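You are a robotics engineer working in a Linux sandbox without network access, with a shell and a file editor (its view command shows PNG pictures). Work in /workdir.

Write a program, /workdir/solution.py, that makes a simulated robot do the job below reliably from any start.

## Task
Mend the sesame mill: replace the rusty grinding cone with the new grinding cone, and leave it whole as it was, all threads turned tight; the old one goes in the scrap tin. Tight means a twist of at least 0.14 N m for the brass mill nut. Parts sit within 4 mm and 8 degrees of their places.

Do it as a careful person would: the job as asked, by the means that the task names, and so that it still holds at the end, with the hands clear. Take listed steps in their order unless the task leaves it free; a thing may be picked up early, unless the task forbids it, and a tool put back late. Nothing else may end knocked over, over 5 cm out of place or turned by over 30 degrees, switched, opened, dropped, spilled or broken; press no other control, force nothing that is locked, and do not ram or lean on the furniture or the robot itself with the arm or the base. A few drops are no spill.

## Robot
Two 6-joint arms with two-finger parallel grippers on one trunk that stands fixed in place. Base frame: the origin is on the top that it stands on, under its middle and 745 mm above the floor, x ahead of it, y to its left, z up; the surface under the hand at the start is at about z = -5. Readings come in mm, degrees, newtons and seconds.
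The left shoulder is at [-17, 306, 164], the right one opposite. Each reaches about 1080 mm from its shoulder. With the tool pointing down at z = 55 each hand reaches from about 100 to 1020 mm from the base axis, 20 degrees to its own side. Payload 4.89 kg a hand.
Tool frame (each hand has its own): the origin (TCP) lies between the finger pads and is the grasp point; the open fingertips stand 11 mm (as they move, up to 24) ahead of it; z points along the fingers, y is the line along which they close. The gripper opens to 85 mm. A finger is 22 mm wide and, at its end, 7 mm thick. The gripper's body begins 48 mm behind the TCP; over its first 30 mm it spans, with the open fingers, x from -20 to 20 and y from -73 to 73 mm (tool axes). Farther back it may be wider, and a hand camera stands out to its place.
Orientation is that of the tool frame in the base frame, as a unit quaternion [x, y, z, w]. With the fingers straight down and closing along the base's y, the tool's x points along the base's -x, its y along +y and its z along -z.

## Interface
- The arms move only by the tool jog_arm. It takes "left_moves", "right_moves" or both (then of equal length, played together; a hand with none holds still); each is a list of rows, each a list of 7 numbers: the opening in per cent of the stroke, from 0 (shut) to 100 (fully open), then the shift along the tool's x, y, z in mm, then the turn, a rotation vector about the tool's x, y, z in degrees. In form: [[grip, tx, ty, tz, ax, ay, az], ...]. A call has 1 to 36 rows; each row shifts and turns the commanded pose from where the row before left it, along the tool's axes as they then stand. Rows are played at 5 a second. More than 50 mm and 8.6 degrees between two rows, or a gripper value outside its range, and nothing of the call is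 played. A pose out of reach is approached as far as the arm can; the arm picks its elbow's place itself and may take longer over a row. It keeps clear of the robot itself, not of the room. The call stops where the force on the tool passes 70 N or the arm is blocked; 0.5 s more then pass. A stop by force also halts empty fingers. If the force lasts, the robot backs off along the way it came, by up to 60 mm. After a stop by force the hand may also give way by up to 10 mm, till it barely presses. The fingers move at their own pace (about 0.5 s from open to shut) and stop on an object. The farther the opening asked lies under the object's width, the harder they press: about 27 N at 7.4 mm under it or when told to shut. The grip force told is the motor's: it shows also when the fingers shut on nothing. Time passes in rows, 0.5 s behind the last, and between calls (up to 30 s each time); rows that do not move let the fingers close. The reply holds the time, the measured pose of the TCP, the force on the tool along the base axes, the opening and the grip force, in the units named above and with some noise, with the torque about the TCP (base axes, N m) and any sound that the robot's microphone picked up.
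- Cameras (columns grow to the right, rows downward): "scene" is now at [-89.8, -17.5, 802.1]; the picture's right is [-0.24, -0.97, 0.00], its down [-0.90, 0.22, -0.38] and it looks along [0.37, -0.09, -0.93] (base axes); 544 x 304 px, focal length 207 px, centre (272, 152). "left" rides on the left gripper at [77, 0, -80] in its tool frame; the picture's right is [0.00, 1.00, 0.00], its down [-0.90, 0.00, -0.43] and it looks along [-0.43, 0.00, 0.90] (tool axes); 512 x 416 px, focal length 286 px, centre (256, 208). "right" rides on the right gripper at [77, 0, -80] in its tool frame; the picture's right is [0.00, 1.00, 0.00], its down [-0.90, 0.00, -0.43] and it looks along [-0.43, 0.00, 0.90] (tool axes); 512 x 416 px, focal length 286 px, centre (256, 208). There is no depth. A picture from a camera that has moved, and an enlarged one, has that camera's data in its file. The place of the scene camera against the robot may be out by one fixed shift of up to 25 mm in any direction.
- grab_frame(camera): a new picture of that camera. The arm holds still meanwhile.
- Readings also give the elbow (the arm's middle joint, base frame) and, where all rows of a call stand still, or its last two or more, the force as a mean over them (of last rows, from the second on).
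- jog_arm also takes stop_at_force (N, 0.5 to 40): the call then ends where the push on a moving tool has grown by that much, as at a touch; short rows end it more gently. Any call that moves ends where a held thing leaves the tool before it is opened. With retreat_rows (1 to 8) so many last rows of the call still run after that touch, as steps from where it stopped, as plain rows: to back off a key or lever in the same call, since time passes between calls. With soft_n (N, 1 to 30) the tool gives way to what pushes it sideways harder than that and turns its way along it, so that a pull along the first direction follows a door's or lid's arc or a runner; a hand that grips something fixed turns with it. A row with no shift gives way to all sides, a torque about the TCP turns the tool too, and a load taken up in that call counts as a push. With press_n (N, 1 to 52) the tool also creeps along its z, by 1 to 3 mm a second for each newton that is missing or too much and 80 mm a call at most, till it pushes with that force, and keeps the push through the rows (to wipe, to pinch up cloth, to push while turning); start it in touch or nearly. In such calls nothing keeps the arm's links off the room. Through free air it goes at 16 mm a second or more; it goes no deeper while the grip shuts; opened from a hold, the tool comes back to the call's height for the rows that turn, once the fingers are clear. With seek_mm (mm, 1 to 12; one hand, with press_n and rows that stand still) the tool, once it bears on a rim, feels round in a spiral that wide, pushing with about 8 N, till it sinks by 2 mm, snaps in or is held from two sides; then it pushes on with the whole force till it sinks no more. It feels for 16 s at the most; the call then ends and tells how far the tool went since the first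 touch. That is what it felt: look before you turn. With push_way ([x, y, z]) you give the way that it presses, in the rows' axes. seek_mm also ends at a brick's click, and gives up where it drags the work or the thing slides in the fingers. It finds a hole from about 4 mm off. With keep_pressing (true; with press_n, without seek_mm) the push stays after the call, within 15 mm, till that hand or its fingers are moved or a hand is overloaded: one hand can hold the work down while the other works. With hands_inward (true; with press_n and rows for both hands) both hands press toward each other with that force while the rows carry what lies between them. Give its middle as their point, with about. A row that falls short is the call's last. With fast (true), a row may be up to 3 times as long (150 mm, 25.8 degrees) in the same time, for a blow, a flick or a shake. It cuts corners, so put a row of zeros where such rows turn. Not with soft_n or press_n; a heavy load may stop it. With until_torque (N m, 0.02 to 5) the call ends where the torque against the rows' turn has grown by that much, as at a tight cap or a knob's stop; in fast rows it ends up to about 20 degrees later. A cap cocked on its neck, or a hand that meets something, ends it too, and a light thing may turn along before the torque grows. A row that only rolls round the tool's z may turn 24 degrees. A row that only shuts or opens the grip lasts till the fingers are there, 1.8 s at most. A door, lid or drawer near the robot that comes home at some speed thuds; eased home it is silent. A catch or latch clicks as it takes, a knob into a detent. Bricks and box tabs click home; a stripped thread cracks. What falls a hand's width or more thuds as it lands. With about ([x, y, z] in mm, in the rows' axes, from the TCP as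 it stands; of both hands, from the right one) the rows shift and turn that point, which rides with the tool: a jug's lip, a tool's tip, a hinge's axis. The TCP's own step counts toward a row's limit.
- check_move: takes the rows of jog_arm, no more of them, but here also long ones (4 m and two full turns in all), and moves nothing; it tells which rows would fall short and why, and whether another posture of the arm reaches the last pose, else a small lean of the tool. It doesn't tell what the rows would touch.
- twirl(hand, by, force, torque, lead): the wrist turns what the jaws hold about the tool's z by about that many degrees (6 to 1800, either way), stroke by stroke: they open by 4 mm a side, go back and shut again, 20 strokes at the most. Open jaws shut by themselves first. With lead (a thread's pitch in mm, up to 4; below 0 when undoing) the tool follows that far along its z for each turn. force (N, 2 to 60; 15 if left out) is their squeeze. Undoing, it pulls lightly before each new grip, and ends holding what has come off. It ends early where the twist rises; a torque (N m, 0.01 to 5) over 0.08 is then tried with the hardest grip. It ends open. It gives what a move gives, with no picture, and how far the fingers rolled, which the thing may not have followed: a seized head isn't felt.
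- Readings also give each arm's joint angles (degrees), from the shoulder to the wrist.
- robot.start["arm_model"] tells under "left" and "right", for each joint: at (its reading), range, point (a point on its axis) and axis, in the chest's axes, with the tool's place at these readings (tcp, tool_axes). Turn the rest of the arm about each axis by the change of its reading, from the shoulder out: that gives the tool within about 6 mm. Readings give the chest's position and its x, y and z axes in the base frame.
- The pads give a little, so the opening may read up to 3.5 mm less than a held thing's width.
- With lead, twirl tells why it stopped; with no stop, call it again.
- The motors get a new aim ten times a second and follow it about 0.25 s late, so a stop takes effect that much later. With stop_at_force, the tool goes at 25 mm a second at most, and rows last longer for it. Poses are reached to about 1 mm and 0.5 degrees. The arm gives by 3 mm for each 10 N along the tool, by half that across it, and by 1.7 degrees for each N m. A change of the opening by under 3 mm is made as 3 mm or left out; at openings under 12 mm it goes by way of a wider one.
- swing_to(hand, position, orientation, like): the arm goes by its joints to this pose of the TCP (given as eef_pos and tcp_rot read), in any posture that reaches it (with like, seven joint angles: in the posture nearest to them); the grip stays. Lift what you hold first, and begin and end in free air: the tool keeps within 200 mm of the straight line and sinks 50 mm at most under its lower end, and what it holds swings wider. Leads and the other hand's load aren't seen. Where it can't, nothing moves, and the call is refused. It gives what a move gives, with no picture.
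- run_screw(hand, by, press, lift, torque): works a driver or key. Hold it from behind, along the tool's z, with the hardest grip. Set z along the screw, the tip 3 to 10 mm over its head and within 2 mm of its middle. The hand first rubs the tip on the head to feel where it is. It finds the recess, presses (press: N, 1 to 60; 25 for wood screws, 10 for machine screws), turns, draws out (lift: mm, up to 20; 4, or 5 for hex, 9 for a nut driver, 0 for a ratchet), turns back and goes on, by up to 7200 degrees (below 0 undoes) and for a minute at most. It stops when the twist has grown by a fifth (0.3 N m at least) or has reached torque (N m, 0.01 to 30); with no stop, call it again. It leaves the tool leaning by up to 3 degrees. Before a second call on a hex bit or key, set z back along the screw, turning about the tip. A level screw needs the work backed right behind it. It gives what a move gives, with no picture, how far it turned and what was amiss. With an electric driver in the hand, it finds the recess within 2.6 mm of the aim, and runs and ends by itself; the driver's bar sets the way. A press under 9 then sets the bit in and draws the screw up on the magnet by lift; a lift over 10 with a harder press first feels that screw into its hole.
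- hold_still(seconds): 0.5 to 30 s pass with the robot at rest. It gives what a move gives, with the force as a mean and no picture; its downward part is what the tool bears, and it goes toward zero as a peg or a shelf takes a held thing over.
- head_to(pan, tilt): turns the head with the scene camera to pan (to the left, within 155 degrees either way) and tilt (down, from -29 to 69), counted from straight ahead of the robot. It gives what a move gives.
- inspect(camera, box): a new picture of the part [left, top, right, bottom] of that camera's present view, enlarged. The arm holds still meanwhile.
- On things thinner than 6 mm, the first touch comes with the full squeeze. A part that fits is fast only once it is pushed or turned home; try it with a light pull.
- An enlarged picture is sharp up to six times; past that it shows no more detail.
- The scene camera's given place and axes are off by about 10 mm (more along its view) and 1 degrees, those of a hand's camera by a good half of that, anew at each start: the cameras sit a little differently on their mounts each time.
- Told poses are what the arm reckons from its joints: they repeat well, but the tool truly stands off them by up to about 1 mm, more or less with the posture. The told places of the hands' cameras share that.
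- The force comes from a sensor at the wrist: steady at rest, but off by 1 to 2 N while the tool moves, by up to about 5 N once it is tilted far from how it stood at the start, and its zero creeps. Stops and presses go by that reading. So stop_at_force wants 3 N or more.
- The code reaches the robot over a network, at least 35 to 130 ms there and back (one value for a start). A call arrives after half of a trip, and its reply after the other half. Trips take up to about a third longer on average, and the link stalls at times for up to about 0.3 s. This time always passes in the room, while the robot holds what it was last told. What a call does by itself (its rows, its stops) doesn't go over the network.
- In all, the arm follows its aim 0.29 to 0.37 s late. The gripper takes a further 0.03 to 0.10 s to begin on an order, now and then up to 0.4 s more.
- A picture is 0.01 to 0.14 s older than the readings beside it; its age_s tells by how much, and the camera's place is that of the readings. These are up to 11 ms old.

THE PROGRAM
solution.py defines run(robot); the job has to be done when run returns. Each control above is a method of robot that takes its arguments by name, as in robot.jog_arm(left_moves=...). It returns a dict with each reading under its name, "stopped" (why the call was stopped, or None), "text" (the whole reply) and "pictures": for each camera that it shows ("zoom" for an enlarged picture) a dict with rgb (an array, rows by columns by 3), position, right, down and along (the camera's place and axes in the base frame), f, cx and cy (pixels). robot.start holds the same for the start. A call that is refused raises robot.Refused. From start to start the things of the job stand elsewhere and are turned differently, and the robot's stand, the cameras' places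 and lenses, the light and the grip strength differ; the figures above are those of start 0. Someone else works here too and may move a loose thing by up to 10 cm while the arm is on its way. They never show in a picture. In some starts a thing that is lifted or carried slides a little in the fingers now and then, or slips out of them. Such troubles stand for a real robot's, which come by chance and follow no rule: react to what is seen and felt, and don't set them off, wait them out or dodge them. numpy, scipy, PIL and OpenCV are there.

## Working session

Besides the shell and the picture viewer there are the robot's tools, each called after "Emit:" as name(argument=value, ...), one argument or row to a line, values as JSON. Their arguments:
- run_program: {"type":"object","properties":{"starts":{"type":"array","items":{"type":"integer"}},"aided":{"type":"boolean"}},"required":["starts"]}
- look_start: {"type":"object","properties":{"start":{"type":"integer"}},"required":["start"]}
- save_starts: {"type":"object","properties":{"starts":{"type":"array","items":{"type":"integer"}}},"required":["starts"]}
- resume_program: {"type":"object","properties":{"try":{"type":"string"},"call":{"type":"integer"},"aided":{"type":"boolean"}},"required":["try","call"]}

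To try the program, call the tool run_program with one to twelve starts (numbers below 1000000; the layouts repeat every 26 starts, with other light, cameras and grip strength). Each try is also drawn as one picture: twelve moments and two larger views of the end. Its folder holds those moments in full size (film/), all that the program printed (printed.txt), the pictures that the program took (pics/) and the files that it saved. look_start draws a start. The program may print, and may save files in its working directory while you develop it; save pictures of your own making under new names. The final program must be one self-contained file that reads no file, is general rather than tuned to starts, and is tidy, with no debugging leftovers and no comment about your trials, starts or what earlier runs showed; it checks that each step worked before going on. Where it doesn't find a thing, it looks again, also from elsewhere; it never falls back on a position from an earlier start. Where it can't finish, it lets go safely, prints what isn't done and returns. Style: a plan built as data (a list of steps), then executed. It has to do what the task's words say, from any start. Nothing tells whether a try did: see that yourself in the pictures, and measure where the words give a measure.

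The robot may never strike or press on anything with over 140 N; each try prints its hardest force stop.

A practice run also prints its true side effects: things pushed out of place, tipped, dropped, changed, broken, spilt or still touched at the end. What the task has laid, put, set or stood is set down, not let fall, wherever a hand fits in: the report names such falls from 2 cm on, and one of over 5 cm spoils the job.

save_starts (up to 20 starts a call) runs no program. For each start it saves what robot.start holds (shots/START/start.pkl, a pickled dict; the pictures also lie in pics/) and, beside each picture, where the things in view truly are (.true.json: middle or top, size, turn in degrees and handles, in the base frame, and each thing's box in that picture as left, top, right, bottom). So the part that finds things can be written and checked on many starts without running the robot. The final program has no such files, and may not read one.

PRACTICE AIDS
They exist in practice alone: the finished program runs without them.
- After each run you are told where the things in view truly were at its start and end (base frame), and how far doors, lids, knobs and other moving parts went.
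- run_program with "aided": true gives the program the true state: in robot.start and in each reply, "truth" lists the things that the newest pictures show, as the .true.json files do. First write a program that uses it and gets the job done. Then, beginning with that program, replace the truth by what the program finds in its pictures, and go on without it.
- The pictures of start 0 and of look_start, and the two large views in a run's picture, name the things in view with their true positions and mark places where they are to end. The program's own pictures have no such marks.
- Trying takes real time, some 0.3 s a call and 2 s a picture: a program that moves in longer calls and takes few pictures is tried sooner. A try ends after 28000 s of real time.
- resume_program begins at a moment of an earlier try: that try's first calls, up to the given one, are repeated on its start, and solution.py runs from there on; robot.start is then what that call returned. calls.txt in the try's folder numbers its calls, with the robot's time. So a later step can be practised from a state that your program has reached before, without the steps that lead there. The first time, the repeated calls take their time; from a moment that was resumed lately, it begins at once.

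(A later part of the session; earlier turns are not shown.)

```bash
cd /workdir && cat src/f_move.py src/g_look.py
```

```text
from e_world import *

# ---------------------------------------------------------------- moving clear of everything


def least_gap(obstacle, balls):
    return (obstacle.distance(balls[..., :3]) - balls[..., 3]).min(-1)


def crowding(bench, arm, stances, obstacles, load=True):
    """For each stance, the least gap to an obstacle or a joint's end, and a cost.

    The cost grows as any gap shrinks, where the arm enters room that is not known to be free, and near snags.
    """
    links, hand, slack = bench.balls(arm, stances, load)
    moving, trunk = np.concatenate([links[:, 2:], hand], 1), links[:, None, :12]
    gaps = [least_gap(obstacle, moving) for obstacle in obstacles] + [least_gap(MAST, moving) - 10]
    gaps.append((moving[..., 2] - moving[..., 3]).min(1) - bench.ground.level)
    gaps.append((norm(hand[:, :, None, :3] - trunk[..., :3]) - hand[:, :, None, 3] - trunk[..., 3]).min((1, 2)))
    gaps = np.array([*gaps, 2 * slack])
    costs = np.exp(-np.maximum(gaps, -50) / 12).sum(0)
    costs += 3 * ramp(least_gap(bench.ground, np.concatenate([links[:, -8:], hand], 1)), 30, -60)
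    costs += 3 * np.maximum((beyond(bench.ground.walls, moving) + moving[..., 3]).max(1) / 35 + 1, 0) ** 2
    for snag in arm.snags:
        costs += 10 * ramp(norm(links - arm.postures(snag[None])[1])[:, -8:].mean(1), 120, 30)
    return gaps.min(0), costs


def rate(bench, arm, poses, but=None, start=None):
    """For each pose, the cost of having the hand there and of turning it so; infinite where it has no room."""
    stances = np.array([arm.stance(pose) for pose in poses])
    gaps, costs = crowding(bench, arm, stances, bench.obstacles(but), load=False)
    turning = abs(stances - arm.stance(arm.aim if start is None else start))[:, 3:].sum(1)
    return np.where(gaps > -3, costs + turning / 600, np.inf)


def cheapest(options, costs, purpose):
    if min(costs, default=np.inf) == np.inf:
        raise Setback(f'the hand has no room to {purpose}')
    return options[int(np.argmin(costs))]


def stepped(corners, fineness=1):
    """The stances, one a row, along straight legs between corners, with a halt at each."""
    legs = [corners[0][None]]
    for start, end in zip(corners, corners[1:]):
        rows = int(np.ceil(max(norm((end - start)[:3]) / 42, abs(end - start)[3:].sum() / 8 + norm((end - start)[:2]) / 60)))
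        if rows:
            legs += [np.linspace(start, end, rows * fineness + 1)[1:], np.tile(end, (fineness, 1))]
    return np.vstack(legs)


def ways(arm, start, end):
    yield [start, end]
    outward = ((start + end) / 2)[:2] - arm.shoulder[:2]
    for height in (130, 200, 270, 340, 410, 480):
        if height > min(start[2], end[2]):
            up, over = (np.r_[stance[:2], max(stance[2], height), stance[3:]] for stance in (start, end))
            yield [start, up, over, end]
            for place in (arm.shoulder[:2] + 450 * outward / norm(outward), arm.shoulder[:2] + (300, 300 * arm.side)):
                yield [start, up, np.r_[place, height, start[3:]], np.r_[place, height, end[3:]], over, end]


def best_way(bench, arm, candidates, obstacles):
    """The cheapest list of corners that is nowhere much tighter than at its ends, with its cost; loads are kept low."""
    best = np.inf, None
    for corners in candidates:
        stances = stepped(corners, 3)
        if 0.05 * len(stances) < best[0]:
            gaps, costs = crowding(bench, arm, stances, obstacles)
            cost = (costs + 0.05 + bool(bench.held) * stances[:, 2] / 3000).sum()
            if gaps.min() > min(gaps[0], gaps[-1], 8) - 2 and cost < best[0]:
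                best = cost, corners
    return best


def follow(arm, corners):
    if corners is None:
        raise Setback(f'the {arm.name} arm has no clear way')
    poses = list(arm.postures(stepped(corners))[0])
    arm.jog(poses[1:] or poses)
    if apart(arm.pose, poses[-1]) > 5:
        arm.snags.append(corners[-1])
        raise Setback(f'the {arm.name} hand fell short of its goal')


def make_way(bench, swept):
    """Moves the idle arm off the room that the working arm needs, and as far as may be from over the mill."""
    idle = bench.idle
    start = idle.stance(idle.aim)
    over_mill = Balls(*(np.r_[bench.mill.pose[:2, 3], height, 120] for height in (290, 400, 510)))

    def room(stance, needed=swept):
        return least_gap(needed, np.concatenate(bench.balls(idle, stance[None])[:2], 1))[0]

    def hindrance(stance):
        return 300 * np.exp(-room(stance) / 30) + 100 * np.exp(-max(room(stance, over_mill), 0) / 40)

    if room(start) > 60:
        return
    options = [(hindrance(start) - 10, [start])]
    for heading, (reach, height) in product(range(-70, 71, 10), ((220, 450), (220, 580), (380, 580), (170, 710))):
        place = idle.shoulder + apply(turn(z=idle.side * heading), (reach, idle.side * WRIST_ASIDE, 0))
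        end = np.r_[place[:2], height, 0, 0, start[5]]
        if room(end) > room(start):
            corners = [start, np.r_[start[:2], max(start[2], 400), start[3:]], end]
            cost, _ = best_way(bench, idle, [corners], [*bench.standing(), bench.body(bench.arm)])
            options.append((cost / 3 + hindrance(end), corners))
    corners = min(options, key=lambda option: option[0])[1]
    if room(corners[-1]) < 5:
        raise Setback(f'the {idle.name} arm cannot get out of the way')
    if len(corners) > 1:
        follow(idle, corners)


def travel(bench, pose, then=()):
    """Brings the working hand to a pose; then lists poses that it will go on to, which also need room."""
    arm = bench.arm
    _, corners = best_way(bench, arm, ways(arm, arm.stance(arm.aim), arm.stance(pose)), bench.obstacles())
    if corners is not None:
        stances = np.vstack([stepped(corners), *map(arm.stance, then)])
        make_way(bench, Balls(*bench.balls(arm, stances)[:2]))
    follow(arm, corners)


def facing(arm, point, distance, wrist):
    """The tool's pose that has the point that far ahead of it, with this pitch, lean and roll."""
    return arm.postures(np.r_[point, wrist][None])[0][0] @ shift(z=-distance)


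def all_round(arm, point):
    return [facing(arm, point, 0, (0, 0, roll)) for roll in range(-150, 151, 30)]


def hover(bench, point):
    """Brings the hand high over a point, turned as suits the arm best; tells whether there was room for that."""
    poses = all_round(bench.arm, np.r_[point[:2], 300.0 + 80 * bool(bench.held)])
    costs = rate(bench, bench.arm, poses)
    if min(costs) < 5:
        travel(bench, poses[int(np.argmin(costs))])
    return min(costs) < 5
from f_move import *

# ---------------------------------------------------------------- finding and measuring

SEEN = 0.42
ELBOW_ROOM = 345.0
LOOKOUTS = [(190, (0, 0, 0)), (150, (22, 0, 30)), (150, (-6, 22, -30)), *((125, (0, 0, roll)) for roll in (-135, -45, 45, 135))]


def leeway(bench, camera, thing, pose):
    """How far a thing may be off a supposed pose: along x, y and z, and turned about them."""
    if thing not in bench.parts and not camera.calibrated:
        return 10, 10, 20, 0.003, 0.003, 10
    if tilt_of(pose) > 10:
        return 10, 10, 0.5, 3, 3, 10
    if bench.on_spindle(pose):
        return 5, 5, 3, *[1 if thing is bench.crank else 0.02] * 2, 10
    return 10, 10, 0.003, 0.003, 0.003, 10


def measure(bench, camera, thing, poses, radius):
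    """Takes a close-up and fits the thing within radius mm of any of the poses: the pose or None, and its agreement."""
    view = bench.close_up(camera, thing, poses, radius + 3)
    fits = []
    for tilt in {round(tilt_of(pose) / 20) for pose in poses}:
        alike = [pose for pose in poses if round(tilt_of(pose) / 20) == tilt]
        spread = leeway(bench, camera, thing, alike[0])
        if spread[2] > 10:
            alike = [shift(*share * (view.eye - pose[:3, 3])) @ pose for pose in alike for share in (0, -0.03, 0.03)]
        fits.append(match(view, thing.kind.shape, alike, radius, spread))
    pose, score = max(fits, key=lambda fit: fit[1])
    return pose if score > SEEN else None, score


def resting_poses(bench, thing, spot):
    return thing.kind.resting(spot, bench.floor(spot) if thing in bench.parts else bench.ground.level, 7.5)


def spot(bench, camera, thing):
    """Looks all over a camera's view for a thing: its pose, or None."""
    shape, boxes = thing.kind.shape, [None]
    if camera is bench.head and thing in bench.parts:
        boxes = [np.r_[left, top, left + 0.4, top + 0.4] * np.tile(camera.size, 2)
                 for left, top in product((0.14, 0.46), (0.13, 0.45))]
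    found = [sighting for box in boxes for sighting in
             sightings(bench.picture(camera, thing, box), thing.kind, bench.ground.level, bench.ground.likelihood)]
    places, fits = [], [(None, 0.0)]
    for pose, score in sorted(found, key=lambda sighting: -sighting[1]):
        place = apply(pose, shape.middle)
        if score > 0.08 and len(places) < 4 and fits[-1][1] < 0.6 and all(norm(place - other) > 30 for other in places):
            places.append(place)
            fits.append(measure(bench, camera, thing, resting_poses(bench, thing, place), max(25, 8 * shape.grain)))
    return max(fits, key=lambda fit: fit[1])[0]


def look_round(bench, thing):
    """Looks for a thing with the head as it stands, then turned to either side; tells whether it was found."""
    if bench.note(thing, spot(bench, bench.head, thing)):
        return True
    pan, tilt = bench.link.readings['head pan, tilt']
    for side in (-80, 80):
        bench.turn_head(side, tilt)
        if bench.note(thing, spot(bench, bench.head, thing)):
            break
    bench.turn_head(pan, tilt)
    return thing.pose is not None


def discover(bench, thing):
    """Finds a thing while the arms stay where they are; gives the camera that sees it."""
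    if look_round(bench, thing):
        return bench.head
    for arm, roll in product((bench.arm, bench.idle), (0, -120, 120)):
        if arm.aim[2, 3] > 300:
            arm.roll(roll - arm.stance(arm.aim)[5])
            if bench.note(thing, spot(bench, arm.camera, thing)):
                return arm.camera
    raise Setback(f'the {thing.name} is nowhere to be seen')


def places_to_look(bench, thing):
    """Where a thing was last, where the head camera takes it to be, and then all over the table."""
    last = next(pose for pose in (thing.pose, thing.last_pose, bench.tin.pose) if pose is not None)[:3, 3]
    yield last
    grid = bench.ground.points[20::40, 10::40].reshape(-1, 3)
    for count, point in enumerate(sorted(grid[bench.ground.likelihood(grid) == 1], key=lambda point: norm(point - last))):
        pose = None if count % 3 else spot(bench, bench.head, thing)
        if pose is not None:
            yield pose[:3, 3]
        yield point


def fell_on_spindle(bench, part):
    """Looks whether a part that was lost over the mill has slid down the spindle."""
    if part.last_pose is None or norm((part.last_pose - bench.mill.pose)[:2, 3]) > 40:
        return False
    seat, kind = bench.seat(part), part.kind
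    part.pose = seat
    poses = [seat @ shift(z=rise) @ turn(z=yaw) for rise in (0, min(kind.entry, 15)) for yaw in range(0, kind.rests[0][1], 6)]
    part.pose, _ = measure(bench, bench.arm.camera, part, poses, 4)
    return part.pose is not None


def find(bench, thing):
    """Searches for a thing with the hand camera."""
    for point in places_to_look(bench, thing):
        if hover(bench, point) and (fell_on_spindle(bench, thing) or bench.note(thing, spot(bench, bench.arm.camera, thing))):
            return
    raise Setback(f'the {thing.name} is nowhere to be seen')


def confirm(bench, thing, radius=12):
    """Measures a thing anew with the hand camera; tells whether it is in view."""
    camera, pose = bench.arm.camera, thing.pose
    if thing not in bench.parts:
        poses = [pose @ turn(z=yaw) for yaw in (0, -5, 5)]
    elif bench.on_spindle(pose):
        if not confirm(bench, bench.mill):
            find(bench, bench.mill)
        upright = shift(*thing.pose[:3, 3]) @ turn(z=yaw_of(thing.pose))
        poses, radius = [upright @ turn(z=yaw) @ turn(y=SAG * (thing is bench.crank)) for yaw in thing.kind.yaws], 4
    else:
        poses = [pose, *resting_poses(bench, thing, thing.middle)]
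    if bench.note(thing, measure(bench, camera, thing, poses, radius)[0]) or bench.note(thing, spot(bench, camera, thing)):
        return True
    if thing in bench.parts:
        thing.lose()
    return False


def orient_mill(bench, camera):
    """The board looks the same from either end: takes the end that the crank points to for its front."""
    mill, crank = bench.mill, bench.crank
    crank.pose = bench.seat(crank)
    pose, _ = measure(bench, camera, crank, [crank.pose @ turn(z=yaw) @ turn(y=SAG) for yaw in range(0, 360, 6)], 6)
    if pose is not None:
        if abs(yaw_of(inv(mill.pose) @ pose)) > 90:
            mill.pose = mill.pose @ turn(z=180)
        crank.pose = bench.seat(crank) @ turn(z=yaw_of(inv(mill.pose) @ pose))
    elif camera.calibrated:
        raise Setback('the crank is not seen on the mill')


def survey(bench):
    """Finds the things roughly, and the bare table between them."""
    camera = discover(bench, bench.mill)
    orient_mill(bench, camera)
    drop = (bench.ground.level - bench.mill.pose[2, 3]) * UP
    bench.note(bench.mill, shift(*drop) @ bench.mill.pose)
    if camera is bench.head:
        bench.correct_head(drop)
    discover(bench, bench.tin)
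    free = [ring(ELBOW_ROOM, 0) + arm.shoulder for arm in (bench.arm, bench.idle)]
    free += [ring(90, 0) + arm.pose[:3, 3] for arm in (bench.arm, bench.idle)]
    bench.ground.chart(bench.picture(bench.head), [bench.mill, bench.tin], np.vstack(free))
    look_round(bench, bench.leaflet)
    bench.note(bench.new_cone, spot(bench, bench.head, bench.new_cone))


def fit_camera(views, sights, level_pose):
    """The hand camera's error and the mill's pose that agree with every view; sights are the mill's poses as seen."""
    camera, shape = views[0].camera, MILL.shape

    def unpack(values):
        return (camera.error @ shift(*values[:3]) @ turn(*values[3:6]),
                shift(*values[6:9]) @ level_pose @ turn(z=values[9]))

    def misses(values):
        error, pose = unpack(values)
        return np.concatenate([(view.pixels(apply(pose, shape.points[::20]), view.told @ error)
                                - view.pixels(apply(sight, shape.points[::20]))).ravel() for view, sight in zip(views, sights)])

    def layout(values):
        error, pose = unpack(rough + values)
        return [(view, view.told @ error, *item) for view in views
                for item in ((shape, pose), (NUT.shape, pose @ shift(z=NUT.seat)))]

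    rough = least_squares(misses, np.zeros(10)).x
    return unpack(rough + fit_edges(layout, np.full(10, 3.0), (3, 3, 2, 1.5, 1, 0.7, 0.5, 0.5)))


def calibrate(bench):
    """Looks at the mill from several sides to learn how the hand camera sits, and so where the mill truly stands."""
    arm, mill = bench.arm, bench.mill
    arm.opening = STROKE

    def lookouts(side):
        return [facing(arm, apply(mill.pose, (0, 0, HOPPER_TOP)), distance, apply(turn(z=side), wrist))
                for distance, wrist in LOOKOUTS]

    sides = range(0, 360, 30)
    side = cheapest(sides, [rate(bench, arm, lookouts(side)).sum() for side in sides], 'look at the mill')
    views, sights = [], []
    for index in range(len(LOOKOUTS)):
        travel(bench, lookouts(side)[index], lookouts(side))
        view = bench.close_up(arm.camera, mill, [mill.pose], 15 if index else 60)
        sight, score = match(view, MILL.shape, [mill.pose @ turn(z=yaw) for yaw in range(-12, 13, 4)],
                             30 if index else 60, (10, 10, 10, 1, 1, 10))
        if score < SEEN:
            find(bench, mill)
            raise Setback('the mill is not where it was')
        views.append(view)
        sights.append(sight)
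        bench.note(mill, shift(*sight[:3, 3]) @ turn(z=yaw_of(sight)))
    alone = [agreement(view, MILL.shape, sight) for view, sight in zip(views, sights)]
    before = arm.camera.error
    arm.camera.error, pose = fit_camera(views, sights, mill.pose)
    if any(agreement(view, MILL.shape, pose) < 0.75 * score for view, score in zip(views, alone)):
        arm.camera.error = before
        raise Setback('the views of the mill do not agree')
    arm.camera.calibrated, bench.ground.level = True, pose[2, 3]
    bench.note(mill, pose)


def take_bearings(bench):
    """Picks the arm with most room, calibrates its camera, and corrects the head camera by it."""
    mill, cone = bench.mill, bench.new_cone
    sites = [thing.middle + rise * UP for thing, rise in ((mill, 150), (bench.tin, 100), (cone, 60)) if thing.pose is not None]

    def bother(arm):
        at_mill, *others = (sorted(rate(bench, arm, all_round(arm, site), cone)) for site in sites)
        return min(at_mill[-1], 20) + sum(min(costs[0], 3) for costs in others) + norm(sites - arm.shoulder).sum() / 200

    bench.arm, bench.idle = sorted((bench.arm, bench.idle), key=bother)
    sight, _ = measure(bench, bench.head, mill, [mill.pose], 45)
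    calibrate(bench)
    if sight is not None and apart(mill.pose, sight) < 60:
        offset = (mill.pose - sight)[:3, 3]
        bench.correct_head(offset)
        bench.ground.slide(offset)
        for thing in set(bench.standing()) - {mill, bench.crank}:
            thing.pose = thing.kind.laid(thing.pose, thing.middle + offset, bench.ground.level)
    orient_mill(bench, bench.arm.camera)
    for part in (bench.nut, bench.rusty_cone):
        part.pose = bench.seat(part)
```

```bash
cd /workdir && cat src/h_steps.py
```

```text
from g_look import *

# ---------------------------------------------------------------- where parts go


class Aside:
    """Bare table near the mill."""

    name, most_slant = 'on the table', 180

    @staticmethod
    def goals(bench, part):
        ground, arm = bench.ground, bench.arm
        edge = signed_distance(~ground.bare)
        gap = np.min([thing.distance(ground.points + 15 * UP) for thing in bench.standing(but=part)], axis=0)
        room = np.where((edge > 20) & (gap > 30), np.minimum(edge + 20, gap), -np.inf)
        spots = ground.points[::3, ::3][room[::3, ::3] > 0]
        spots = spots[norm(spots - bench.mill.pose[:3, 3]) < 550]
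        if not len(spots):
            raise Setback(f'there is no room on the table for the {part.name}')
        stances = np.c_[spots + 25 * UP, np.zeros((len(spots), 3))]
        cost = (norm(spots - bench.mill.pose[:3, 3]) + 300 * crowding(bench, arm, stances, bench.obstacles(part), False)[1]
                + sum(3 * np.maximum(330 - norm((spots - side.shoulder)[:, :2]), 0) for side in (arm, bench.idle)))
        options = []
        for yaw in range(0, 360, 30):
            length = np.linspace(0, part.kind.shape.corners[:, 0].max() - 15, 5)
            least = look_up(room, spots[:, None] + np.outer(length, turn(z=yaw)[:3, 0])).min(1)
            total = cost + 6 * np.maximum(100 - least, 0)
            options.append((total.min(), shift(*spots[total.argmin()]) @ turn(z=yaw)))
        return [pose for total, pose in options if total <= min(option[0] for option in options) + 60]

    @staticmethod
    def recheck(bench, part, goal):
        bench.ground.update(bench.picture(bench.arm.camera))
        return goal if look_up(bench.ground.bare, apply(goal, 0.9 * part.kind.shape.points)).mean() > 0.9 else None

    @staticmethod
    def entry(part):
        return 0.0

    @staticmethod
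    def holds(bench, part):
        return not bench.on_spindle(part.pose) and tilt_of(part.pose) < 10


class InTin:
    """The floor of the scrap tin."""

    name, most_slant = 'in the scrap tin', 50

    @staticmethod
    def goals(bench, part):
        return [bench.tin.pose @ shift(x, y, TIN_FLOOR) @ turn(z=yaw)
                for x, y, yaw in product((-12, 12), (-5, 5), range(0, 360, 30))]

    @staticmethod
    def recheck(bench, part, goal):
        return follow_up(bench, bench.tin, goal)

    @staticmethod
    def entry(part):
        return 0.0

    @staticmethod
    def holds(bench, part):
        return bench.in_tin(part.middle)


class OnMill:
    """The part's seat on the spindle."""

    name, most_slant = 'on the mill', 12

    @staticmethod
    def goals(bench, part):
        seat = bench.seat(part) @ shift(z=NUT_TRAVEL if part is bench.nut else 0)
        return [seat @ turn(z=yaw) for yaw in range(0, 360, part.kind.symmetry)]

    @staticmethod
    def recheck(bench, part, goal):
        goal = follow_up(bench, bench.mill, goal)
        if goal is not None and part is bench.crank:
            square = inv(goal) @ bench.new_cone.pose @ shift(z=100)
            goal = goal @ shift(*square[:2, 3]) @ turn(z=wrap(yaw_of(square), 90))
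        return goal

    @staticmethod
    def entry(part):
        return part.kind.entry

    @staticmethod
    def holds(bench, part):
        offset = inv(bench.seat(part)) @ part.pose
        return (norm(offset[:2, 3]) < 3 and -3 < offset[2, 3] < 3 + (NUT_TRAVEL if part is bench.nut else 0)
                and tilt_of(offset) < 7.5)


def follow_up(bench, thing, goal):
    """The goal as it has moved with the thing that it belongs to, or None if that has gone far."""
    before = thing.pose
    if not confirm(bench, thing):
        find(bench, thing)
        return None
    return thing.pose @ inv(before) @ goal if apart(before, thing.pose) < 20 else None


# ---------------------------------------------------------------- handling

HOVER = 80.0
CLEAR = 45.0
GUARD = 10.0
PAD = 12.0


def keep_hold(bench):
    part = bench.held
    part.pose = bench.arm.pose @ bench.hold
    if bench.arm.width < 10:
        bench.held = None
        part.lose()
        raise Setback(f'the {part.name} has slipped out of the fingers')


def measure_hold(bench):
    """Looks how the part lies in the fingers, where it may have slid, swung or turned; tells whether it was seen."""
    keep_hold(bench)
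    part, tool = bench.held, bench.arm.pose
    pivot = tool @ shift(z=16)
    swung = [pivot @ turn(y=swing) @ inv(pivot) @ part.pose for swing in (0, -4, 4, -8, 8, -14, 14, -20, 20)]
    slid = [shift(z=-slide) @ pose @ turn(z=spin) for slide, pose, spin in product(range(0, 41, 5), swung[:3], (0, -22.5, 22.5, 45))]
    best = None, SEEN
    for poses in (swung, slid):
        if best[1] < 0.55:
            view = bench.close_up(bench.arm.camera, part, poses[:3] if poses is swung else poses, 10)
            best = max(best, match(view, part.kind.shape, poses, 8, (5, 1, 5, 0.5, 5, 1), tool), key=lambda fit: fit[1])
    if best[0] is not None:
        bench.hold, part.pose = inv(bench.arm.pose) @ best[0], best[0]
    return best[0] is not None


def slant(grasp):
    """The angle between the tool and the axis of the part that it holds."""
    return 180 - tilt_of(grasp)


def righted(kind, grasp):
    """How a part in this grasp is set down: upright, or on its side if that would bring the hand under it."""
    if slant(grasp) < 100:
        return UPRIGHT
    attitude = min((turn(*angle * grasp[:3, 1]) for angle in (90, -90)), key=lambda turned: slant(turned @ grasp))
    return shift(z=-kind.lowest(attitude)) @ attitude


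def grasps(part):
    """Tool poses in a part's frame that take it as deep as what it lies on, and is to stand on, allows."""
    kind = part.kind
    tips = oblong(11, kind.width / 2 + 7, fingertip(kind.width))
    for yaw, swing in product(kind.sides, range(-165, 166, 15)):
        grasp = shift(z=kind.waist) @ turn(z=yaw) @ turn(y=180 + swing) @ shift(z=-PAD)
        poses = part.pose, righted(kind, grasp)
        if tilt_of(poses[1]) > max(tilt_of(part.pose) - 45, 1):
            continue
        if all(abs((pose @ grasp)[2, 1]) < 0.38 and slant(pose @ grasp) < 78 for pose in poses):
            excess = [(apply(pose @ grasp, tips)[:, 2].min() - kind.lowest(pose) - 2.5) / (pose @ grasp)[2, 2] for pose in poses]
            yield grasp @ shift(z=-max(0, *excess))


def first_stop(grasp, place):
    """A part that is held too much aslant is stood on the table, to be taken anew."""
    return place if slant(grasp) < place.most_slant else Aside


def choose_grasp(bench, part, place):
    """The grasp that leaves the hand most room, both where it takes the part and where it sets it down."""
    arm = bench.arm
    arm.opening = part.kind.width + 18
    goals = {stop: stop.goals(bench, part) for stop in {place, Aside}}
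    detour = 1 + rate(bench, arm, all_round(arm, apply(goals[place][0], (0, 0, part.kind.waist + 25))), part).min()

    def cost(grasp):
        tool, down, stop = part.pose @ grasp, righted(part.kind, grasp) @ grasp, first_stop(grasp, place)
        total = rate(bench, arm, [tool @ shift(z=-HOVER), tool], part).sum() + 10 * abs(tool[2, 1])
        if total < np.inf:
            total += rate(bench, arm, [goal @ down for goal in goals[stop]], part, tool).min()
        return total + (slant(grasp) > 1) + (slant(tool) / 45) ** 2 + (slant(down) / 55) ** 2 + (stop is not place) * min(detour, 50)

    options = list(grasps(part))
    return cheapest(options, [cost(grasp) for grasp in options], f'take the {part.name}')


def reach_for(bench, part, place):
    """Finds a part, measures it from close by and brings the open fingers round it."""
    arm, measured = bench.arm, False
    for _ in range(6):
        if part.pose is None:
            find(bench, part)
        tool = part.pose @ choose_grasp(bench, part, place)
        threaded = part is bench.nut and bench.on_spindle(part.pose)
        if threaded:
            tool = nut_grip(bench, arm.stance(arm.aim)[5])
        travel(bench, tool @ shift(z=-HOVER), all_round(arm, tool[:3, 3]) if threaded else [tool])
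        if measured:
            if arm.glide(tool, stop_at_force=GUARD) and apart(arm.pose, tool) > 2:
                raise Setback(f'the fingers met something at the {part.name}')
            return
        before = part.middle
        measured = confirm(bench, part) and norm(part.middle - before) < 15
    raise Setback(f'the {part.name} could not be measured')


def take(bench, part, place):
    arm = bench.arm
    reach_for(bench, part, place)
    mounted = bench.on_spindle(part.pose)
    if mounted and part is bench.nut:
        unscrew(bench)
    bench.hold = inv(arm.pose) @ part.pose
    bench.hold[1, 3] = 0
    arm.grip(0)
    if not -4 < arm.width - part.kind.width < 2.5:
        raise Setback(f'the fingers did not close on the {part.name} as they should')
    bench.held = part
    clear = bench.ground.level + CLEAR + mounted * SPINDLE_TOP
    arm.glide(shift(z=clear - part.kind.lowest(part.pose)) @ arm.aim, 60)
    keep_hold(bench)


def lower(bench, tool, entry):
    """Lowers the held part towards the tool's pose, giving way to side forces, till it bears on something.

    Tells how far above that pose it stays.
    """
    arm = bench.arm
    if arm.glide(shift(z=entry + 4) @ tool, stop_at_force=GUARD):
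        return (arm.pose - tool)[2, 3]
    arm.settle(shift(z=entry + 4) @ tool, 0.3 if entry else 1.5)
    free = arm.feel()[0]
    heights = [*np.linspace(entry - 4, 3, int(entry / 25) + 2)] if entry > 10 else []
    for height in heights + [-1.5, -3, -5, -7]:
        for _ in range(4):
            goal = shift(z=height) @ tool
            stopped = arm.glide(goal, 25 if apart(arm.aim, goal) > 12 else 8, stop_at_force=GUARD)
            push = arm.feel()[0] - free
            keep_hold(bench)
            if entry and norm(push[:2]) > max(2.5, push[2]):
                tool = shift(*0.15 * push[:2]) @ tool
            elif push[2] > 2:
                return (arm.pose - tool)[2, 3]
            if not stopped:
                break
        else:
            break
    return (arm.pose - tool)[2, 3]


def let_go(bench):
    arm, part = bench.arm, bench.held
    part.pose = arm.pose @ bench.hold
    arm.grip(arm.width + 16)
    bench.held = None
    arm.glide(arm.aim @ shift(z=-HOVER))


def put(bench, part, place):
    """Sets the held part in its place, or on the table if it cannot be seen how it lies in the fingers."""
    arm = bench.arm
    for _ in range(8):
        place = first_stop(bench.hold, place) if measure_hold(bench) else Aside
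        entry, rest, goals = place.entry(part), righted(part.kind, inv(bench.hold)), place.goals(bench, part)
        goal = cheapest(goals, rate(bench, arm, [pose @ rest @ inv(bench.hold) for pose in goals]), f'set the {part.name} down')
        above = shift(z=CLEAR + (bench.ground.level + SPINDLE_TOP - goal[2, 3] if entry else 0))
        tool = goal @ rest @ inv(bench.hold)
        travel(bench, above @ tool, [tool, tool @ shift(z=-HOVER)])
        goal = place.recheck(bench, part, goal) if measure_hold(bench) or place is Aside else None
        if goal is None:
            continue
        tool = goal @ rest @ inv(bench.hold)
        arm.glide(above @ tool)
        height = lower(bench, tool, entry)
        if entry and abs(height - entry) < 3:
            arm.jog([arm.aim] * 10, press_n=6, seek_mm=3)
            height = (arm.pose - tool)[2, 3]
        if height > 2.5 and measure_hold(bench):
            height = (part.pose - goal @ rest)[2, 3]
        if abs(height) < (2.5 if entry else 40):
            return let_go(bench)
        arm.glide(above @ goal @ rest @ inv(bench.hold), 60)
    raise Setback(f'the {part.name} would not go {place.name}')


def move_part(bench, name, place):
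    part = bench.things[name]
    for _ in range(4):
        if bench.held is not part:
            take(bench, part, place)
        put(bench, part, place)
        if not confirm(bench, part):
            find(bench, part)
        if place.holds(bench, part):
            return
    raise Setback(f'the {name} is not seen {place.name}')


def make_ready(bench, name):
    """Makes sure that a part is there, and stands it up if it lies."""
    part = bench.things[name]
    if bench.held is not part and (part.pose is None or not (hover(bench, part.middle) and confirm(bench, part, 25))):
        find(bench, part)
    if bench.held is part or not Aside.holds(bench, part):
        move_part(bench, name, Aside)


# ---------------------------------------------------------------- the nut's thread

PITCH = 1.25
SWING = 155.0
TIGHT = 0.22


def nut_grip(bench, roll):
    return facing(bench.arm, bench.nut.pose[:3, 3] + 28.5 * UP, 0, (0, 0, roll))


def wind_back(bench, roll, squeeze):
    """Opens, turns the wrist to that roll and takes the nut again; gives force and torque as felt while open."""
    arm = bench.arm
    arm.grip(NUT.width + 11)
    arm.roll(roll - arm.stance(arm.aim)[5])
    arm.settle(nut_grip(bench, roll), 0.6)
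    unloaded = arm.feel()
    arm.grip(squeeze)
    return unloaded


def nut_rise(bench):
    return (bench.nut.pose - bench.seat(bench.nut))[2, 3]


def note_rise(bench, rise):
    bench.nut.pose = bench.seat(bench.nut) @ shift(z=np.clip(rise, 0, NUT_TRAVEL))


def comes_off(arm, unloaded):
    for _ in range(2):
        arm.glide(shift(z=2) @ arm.aim, rest=3)
        if unloaded[2] - arm.reading('force')[2] > 2.5:
            return False
    return True


def unscrew(bench):
    """Turns the nut back, stroke by stroke, till a light pull lifts it."""
    arm = bench.arm
    note_rise(bench, nut_rise(bench))
    for _ in range(12):
        force, _ = wind_back(bench, SWING, 0 if nut_rise(bench) < 1 else NUT.width - 4.5)
        hold = inv(arm.pose) @ bench.nut.pose
        if abs(arm.width - NUT.width) > 4 or arm.roll(-2 * SWING, lead=PITCH):
            raise Setback('the nut could not be turned')
        note_rise(bench, nut_rise(bench) + PITCH * SWING / 180)
        if comes_off(arm, force):
            bench.nut.pose = arm.pose @ hold
            return
    raise Setback('the nut does not come off its thread')


def tighten(bench):
    """Runs the nut down, slowly near its seat, and turns it on till the wrist measures a tight twist."""
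    arm, nut = bench.arm, bench.nut
    reach_for(bench, nut, OnMill)
    note_rise(bench, nut_rise(bench))
    twist = 0.0
    for _ in range(14):
        near = nut_rise(bench) < 2.0
        _, torque = wind_back(bench, -SWING, 0 if near else NUT.width - 4.5)
        stopped = arm.roll(2 * SWING - 15, 6 if near else 22, PITCH, until_torque=0.1)
        note_rise(bench, nut_rise(bench) - PITCH * (arm.stance(arm.pose)[5] + SWING) / 360)
        twist = arm.feel()[1][2] - torque[2]
        for _ in range(24 if stopped or twist > 0.07 else 0):
            if twist < TIGHT and arm.stance(arm.aim)[5] < SWING:
                arm.roll(2.5)
                twist = arm.feel()[1][2] - torque[2]
        if twist >= TIGHT:
            break
    arm.grip(NUT.width + 16)
    arm.glide(shift(z=HOVER) @ arm.aim)
    if twist < TIGHT or not confirm(bench, nut) or apart(nut.pose, bench.seat(nut)) > 2.5:
        raise Setback('the nut is not tight on its seat')
    print(f'The nut is tight: {twist:.2f} N m.')


# ---------------------------------------------------------------- the plan

def recover(bench):
    """After a setback: frees the fingers of whatever they do not carry, and backs the hand away."""
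    arm = bench.arm
    if bench.held:
        with suppress(Setback):
            keep_hold(bench)
    if not bench.held and arm.opening < arm.width - 2:
        arm.grip(arm.width + 16)
    if arm.aim[2, 3] < 260:
        arm.glide(shift(z=HOVER) @ arm.aim, 60)


def withdraw(bench):
    arm = bench.arm
    travel(bench, shift(z=max(380 - arm.aim[2, 3], 0)) @ arm.aim)


def give_up(bench):
    recover(bench)
    if bench.held:
        put(bench, bench.held, Aside)


PLAN = [
    ('find the mill and the scrap tin', survey),
    ('measure the mill', take_bearings),
    ('have the new cone standing ready', make_ready, 'new cone'),
    ('unscrew the nut and lay it aside', move_part, 'nut', Aside),
    ('lift off the crank and lay it aside', move_part, 'crank', Aside),
    ('put the rusty cone in the scrap tin', move_part, 'rusty cone', InTin),
    ('fit the new cone', move_part, 'new cone', OnMill),
    ('fit the crank', move_part, 'crank', OnMill),
    ('set the nut on the spindle', move_part, 'nut', OnMill),
    ('turn the nut tight', tighten),
    ('take the hand away', withdraw),
]
ATTEMPTS = 4


def attempt(bench, action, *arguments):
    for failures in range(ATTEMPTS):
        try:
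            if failures:
                recover(bench)
            action(bench, *arguments)
            return True
        except Setback as setback:
            print(f'Setback: {setback}.')
    return False


def run(robot):
    bench = Bench(robot)
    for number, (title, *step) in enumerate(PLAN):
        if not attempt(bench, *step):
            attempt(bench, give_up)
            print('Not done: ' + '; '.join(left[0] for left in PLAN[number:]) + '.')
            return
        print(f'Done: {title}.')
```

```bash
cd /workdir && cat dev/rp.py dev/shot.py dev/trace.py dev/ed.py dev/lg.sh build.py; ls runs | tail -30
```

```text
"""offline replay: ns, bench, ev = replay(run_dir, upto, current=False); ev lists (call no, view, shape, poses, args, result) of every match"""
import sys, pickle, glob, os, cv2, numpy as np, re, io, contextlib
from PIL import Image
def rundir(r,s=None): return sorted(glob.glob(f'/workdir/runs/{int(r):03d}_start{"*" if s is None else s}'))[0]
def unpack(rep):
    rep=dict(rep); rep['pictures']={k:{**p,'rgb':cv2.imdecode(p['rgb'],1)} for k,p in rep['pictures'].items()}; return rep
class End(BaseException): pass
class Fake:
    class Refused(Exception): pass
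    def __init__(s,rec,upto): s.rec=rec; s.n=0; s.upto=upto; s.start=unpack(rec[0][2])
    def __getattr__(s,name):
        def call(**k):
            if s.n>=min(s.upto,len(s.rec)-1): raise End()
            s.n+=1; nm,k0,rep=s.rec[s.n]
            if nm!=name: print('diverged at',s.n,nm,name); raise End()
            if isinstance(rep,str): raise s.Refused(rep)
            return unpack(rep)
        return call
def source():
    return '\n\n'.join(re.sub(r'^from [a-z]_\w+ import \*\n\n','',open(f).read()) for f in sorted(glob.glob('/workdir/src/*.py')))
def replay(d,upto=10**9,current=False):
    src=source() if current else open(d+'/solution.py').read().split('# ---- development only')[0]
    ns={'print':lambda *a:None}; exec(compile(src,'sol','exec'),ns); rob=Fake(pickle.load(open(d+'/rec.pkl','rb')),upto); ev=[]; views={}; B=[]
    m=ns['match']
    def match(view,shape,poses,*a,**k):
        r=m(view,shape,poses,*a,**k); ev.append(dict(n=view.n,view=view,shape=shape,poses=poses,args=a,res=r,err=view.camera.error.copy())); return r
    ns['match']=match; pic=ns['Bench'].picture
    def picture(b,*a,**k):
        if not B: B.append(b)
        v=pic(b,*a,**k); v.n=rob.n; views[rob.n]=v; return v
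    ns['Bench'].picture=picture
    try: ns['run'](rob)
    except End: pass
    ns['match']=m
    return ns,B[0],ev,views
def draw(view,items,k=1,text=''):
    im=cv2.resize(view.rgb,None,fx=k,fy=k,interpolation=cv2.INTER_CUBIC if k>1 else cv2.INTER_AREA)
    for j,(shape,pose) in enumerate(items):
        _,px,_=view.outline(shape,pose)
        for u,v in (px+.5)*k-.5: cv2.circle(im,(int(round(u)),int(round(v))),1,[(0,255,0),(255,0,255),(0,255,255),(255,0,0)][j%4],-1)
    cv2.putText(im,text,(5,15),0,.5,(255,0,0),1)
    return im
def drawev(e,k=1,tag=''):
    v=e['view']; old=v.camera.error; v.camera.error=e['err']; im=draw(v,[(e['shape'],e['res'][0])],k,f"{tag}#{e['n']} {e['res'][1]:.2f}"); v.camera.error=old; return im
def sheet(ims,n,path='/tmp/m.png'):
    h=max(i.shape[0] for i in ims); w=max(i.shape[1] for i in ims)
    W=np.zeros((h*((len(ims)+n-1)//n),w*min(n,len(ims)),3),np.uint8)
    for k,i in enumerate(ims): W[k//n*h:k//n*h+i.shape[0],k%n*w:k%n*w+i.shape[1]]=i
    Image.fromarray(W).save(path)
if __name__=='__main__':
    mode=sys.argv[1]; d=rundir(sys.argv[2],sys.argv[3]); N=[int(x) for x in sys.argv[4:]]; k=1 if len(N)<=6 else .75
    if mode=='raw':
        rec=pickle.load(open(d+'/rec.pkl','rb')); ims=[]
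        for n in N:
            im=cv2.resize(list(unpack(rec[n][2])['pictures'].values())[0]['rgb'],None,fx=k,fy=k,interpolation=cv2.INTER_AREA); cv2.putText(im,f'#{n}',(5,15),0,.5,(255,0,0),1); ims.append(im)
    else:
        ns,b,ev,views=replay(d,max(N),mode=='cur'); ims=[drawev(e,k) for e in ev if e['n'] in N]
    sheet(ims,3 if k==1 else 4)
import sys, pickle, json, os, numpy as np
sys.path.insert(0,'/workdir/dev')
from rp import *
ns={}; exec(compile(source(),'sol','exec'),ns); globals().update({k:v for k,v in ns.items() if not k.startswith('__')})
STARTS=sorted(int(x) for x in os.listdir('/workdir/shots'))
def truth(s):
    T={}
    for c in ('scene','left','right'):
        try: T.update({t['name']:t for t in json.load(open(f'/workdir/shots/{s}/pics/000_{c}.true.json'))['things']})
        except Exception: pass
    return T
class Still:
    class Refused(Exception): pass
    def __init__(s,n): s.start=pickle.load(open(f'/workdir/shots/{n}/start.pkl','rb'))
    def grab_frame(s,camera): return s.start
    def inspect(s,camera,box):
        p=s.start['pictures'][camera]; l,t,r,b=box; h,w=p['rgb'].shape[:2]; k=min(w/(r-l),h/(b-t))
        M=np.array([[k,0,-(l-.5)*k-.5],[0,k,-(t-.5)*k-.5]]); rgb=cv2.warpAffine(np.asarray(p['rgb']),M,(round((r-l)*k),round((b-t)*k)),flags=cv2.INTER_CUBIC)
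        return {'pictures':{'zoom':{**p,'rgb':rgb,'f':p['f']*k,'cx':(p['cx']-l)*k,'cy':(p['cy']-t)*k}}}


# ---- development only: logging
import pickle as _pk, time as _time, traceback as _tb, zlib as _zl
_LOG = []; np.set_printoptions(suppress=True)
def _f(p):
    if p is None: return 'None'
    return '(%.2f %.2f %.2f y%.1f t%.1f)' % (*p[:3, 3], yaw_of(p), tilt_of(p))
def _fmt(x):
    if isinstance(x, np.ndarray) and x.shape == (4, 4): return _f(x)
    if isinstance(x, (tuple, list)): return '[' + ', '.join(_fmt(y) for y in x[:3]) + (' ..%d' % len(x) if len(x) > 3 else '') + ']' if len(x) <= 3 else '[%s ..%d]' % (_fmt(x[0]), len(x))
    if isinstance(x, (float, np.floating)): return '%.2f' % x
    if isinstance(x, np.ndarray): return str(x.round(1).tolist())[:60]
    if hasattr(x, 'name'): return x.name
    if isinstance(x, (Bench, View, Shape, Balls)): return '.'
    return str(x)
def _say(s): _LOG.append(s); _OUT.write(s + '\n'); _OUT.flush()
def _trace(name, enter=False):
    fn = globals().get(name)
    if fn is None: return
    def w(*a, **k):
        if enter: _say('> %s(%s)' % (name, ', '.join(_fmt(x) for x in a[1:])))
        r = fn(*a, **k)
        extra = ''
        if name == 'measure_hold': extra = ' hold %s rv %s' % (a[0].hold[:3, 3].round(2), (np.degrees(a[0].hold[:2, 2])).round(2))
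        if name == 'calibrate': e = a[0].arm.camera.error; extra = ' err %s %s mill %s' % (e[:3, 3].round(2), rotvec(e).round(2), _f(a[0].mill.pose))
        if not enter or r is not None or extra: _say('  %s(%s) = %s%s' % (name, ', '.join(_fmt(x) for x in a[1:]), _fmt(r), extra))
        return r
    globals()[name] = w
for _n in ('measure', 'match', 'spot', 'measure_hold', 'lower', 'choose_grasp', 'comes_off', 'calibrate'): _trace(_n)
for _n in ('find', 'confirm', 'travel', 'take', 'put', 'reach_for', 'unscrew', 'tighten', 'let_go', 'recover', 'stand_up'): _trace(_n, True)
_print = print
def print(*a):
    if not str(a[0]).startswith('Done'): _print(*[str(x)[:90] if str(x).startswith('Not done') else x for x in a])
    _say('## ' + ' '.join(map(str, a)))
class _Spy:
    def __init__(s, r): s.r = r; s.Refused = r.Refused; s.start = r.start; s.rec = [('start', {}, s.pack(r.start))]; s.n = 0; s.tr = {}
    def pack(s, rep):
        rep = dict(rep); rep['pictures'] = {k: {**p, 'rgb': cv2.imencode('.png', np.asarray(p['rgb']))[1]} for k, p in rep.get('pictures', {}).items()}; return rep
    def __getattr__(s, name):
        def call(**k):
            s.n += 1
            try: rep = getattr(s.r, name)(**k)
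            except s.Refused as e:
                s.rec.append((name, k, str(e))); _say('     #%d %s REFUSED %s' % (s.n, name, e)); raise
            s.rec.append((name, k, s.pack(rep)))
            h = 'left' if 'left_moves' in k or 'left' in (k.get('camera'), k.get('hand')) else 'right'
            rows = k.get(h + '_moves'); o = {a: b for a, b in k.items() if not a.endswith('_moves')}
            note = [l for l in rep['text'].split('\n') if l and not l.startswith(('left_', 'right_', 'time', 'chest', 'head', 'left joints', 'right joints', 'truth', 'hardest', 'stops so')) and name not in ('grab_frame', 'inspect') or 'heard' in l]
            if 'time' not in rep: _say('     #%d %s %s %s' % (s.n, name, o, note or ''))
            else: _say('     #%d t%.1f %s %s %s %s F%s M%s w%s f%s r%s %s %s' % (s.n, rep['time'], name[:4], h[0] + str(len(rows)) + ' g%.0f' % rows[0][0] if rows else '', o or '', rep.get(h + '_eef_pos'), rep.get(h + '_force'), rep.get(h + '_moment'), rep.get(h + '_grip_width'), rep.get(h + '_finger_force'), rep.get(h + '_joint angles', [0])[-1], 'STOP ' + rep['stopped'] if rep.get('stopped') else '', note or ''))
            t = rep.get('truth')
            for x in (t['things'] if isinstance(t, dict) else t or []):
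                d = (x.get('centre', x.get('top')), x.get('yaw'), x.get('tilt'))
                key = x['name'], 'centre' in x, str(x.get('size'))
                if s.tr.get(key) != d: s.tr[key] = d; _say('          TRUE %s %s' % (x['name'], d))
            return rep
        return call
_run = run
def run(robot):
    global _OUT
    _OUT = open('log.txt', 'w'); spy = _Spy(robot); t0 = _time.process_time()
    try: _run(spy)
    except Exception: print(_tb.format_exc())
    finally:
        _pk.dump(spy.rec, open('rec.pkl', 'wb')); print('calls', spy.n, 'cpu %.0f' % (_time.process_time() - t0))
def sub(f,a,b):
    f=[p for p in __import__('glob').glob('/workdir/src/*.py')+__import__('glob').glob('/workdir/dev/*.py') if p.split('/')[-1].startswith(f)][0]
    s=open(f).read(); assert s.count(a)==1,(f,s.count(a),a); open(f,'w').write(s.replace(a,b))

def cut(f,a,b,new):
    import glob
    f=glob.glob(f'/workdir/src/{f}*.py')[0]; s=open(f).read(); assert s.count(a)==1,a; i=s.index(a); j=s.index(b,i+1) if b else len(s); open(f,'w').write(s[:i]+new+s[j:])
#!/bin/bash
# lg.sh RUN START FROM-regex [lines]
sed -n "/$3/,\$p" /workdir/runs/$(printf %03d $1)_start$2/log.txt | grep -v "^  match\|^  confirm\|^> confirm\| inspect \|choose_grasp" | sed -E "s/measure\((\w+), ([a-z ]+), .*, ([0-9]+)\) =/measure \1 \2 r\3/; s/jog_ //; s/'stop_at_force': 10.0/S/; s/^ +/ /; s/(travel\(\([^)]*\)).*/\1/; s/; the commanded pose.*//; s/, /,/g" | cut -c1-${5:-170} | head -${4:-50}
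import glob, re, sys
parts=[]
for f in sorted(glob.glob('/workdir/src/*.py')):
    s=open(f).read()
    s=re.sub(r'^from [a-z]_\w+ import \*\n\n','',s)
    parts.append(s.strip('\n'))
out='\n\n\n'.join(parts)+'\n'
if 'final' not in sys.argv: out+=open('/workdir/dev/trace.py').read()
for extra in sys.argv[1:]:
    if extra.endswith('.py'): out+=open(extra).read()
open('/workdir/solution.py','w').write(out)
compile(out,'solution.py','exec'); print(out.count('\n'),'lines')
018_start13
018_start14
018_start15
018_start16
018_start18
018_start19
018_start20
018_start3
018_start7
019_start0
019_start11
019_start15
019_start16
019_start17
019_start20
019_start22
019_start3
019_start5
020_start0
020_start121
020_start16
020_start17
020_start3
020_start52
021_start0
021_start121
021_start15
021_start17
021_start3
021_start7
```

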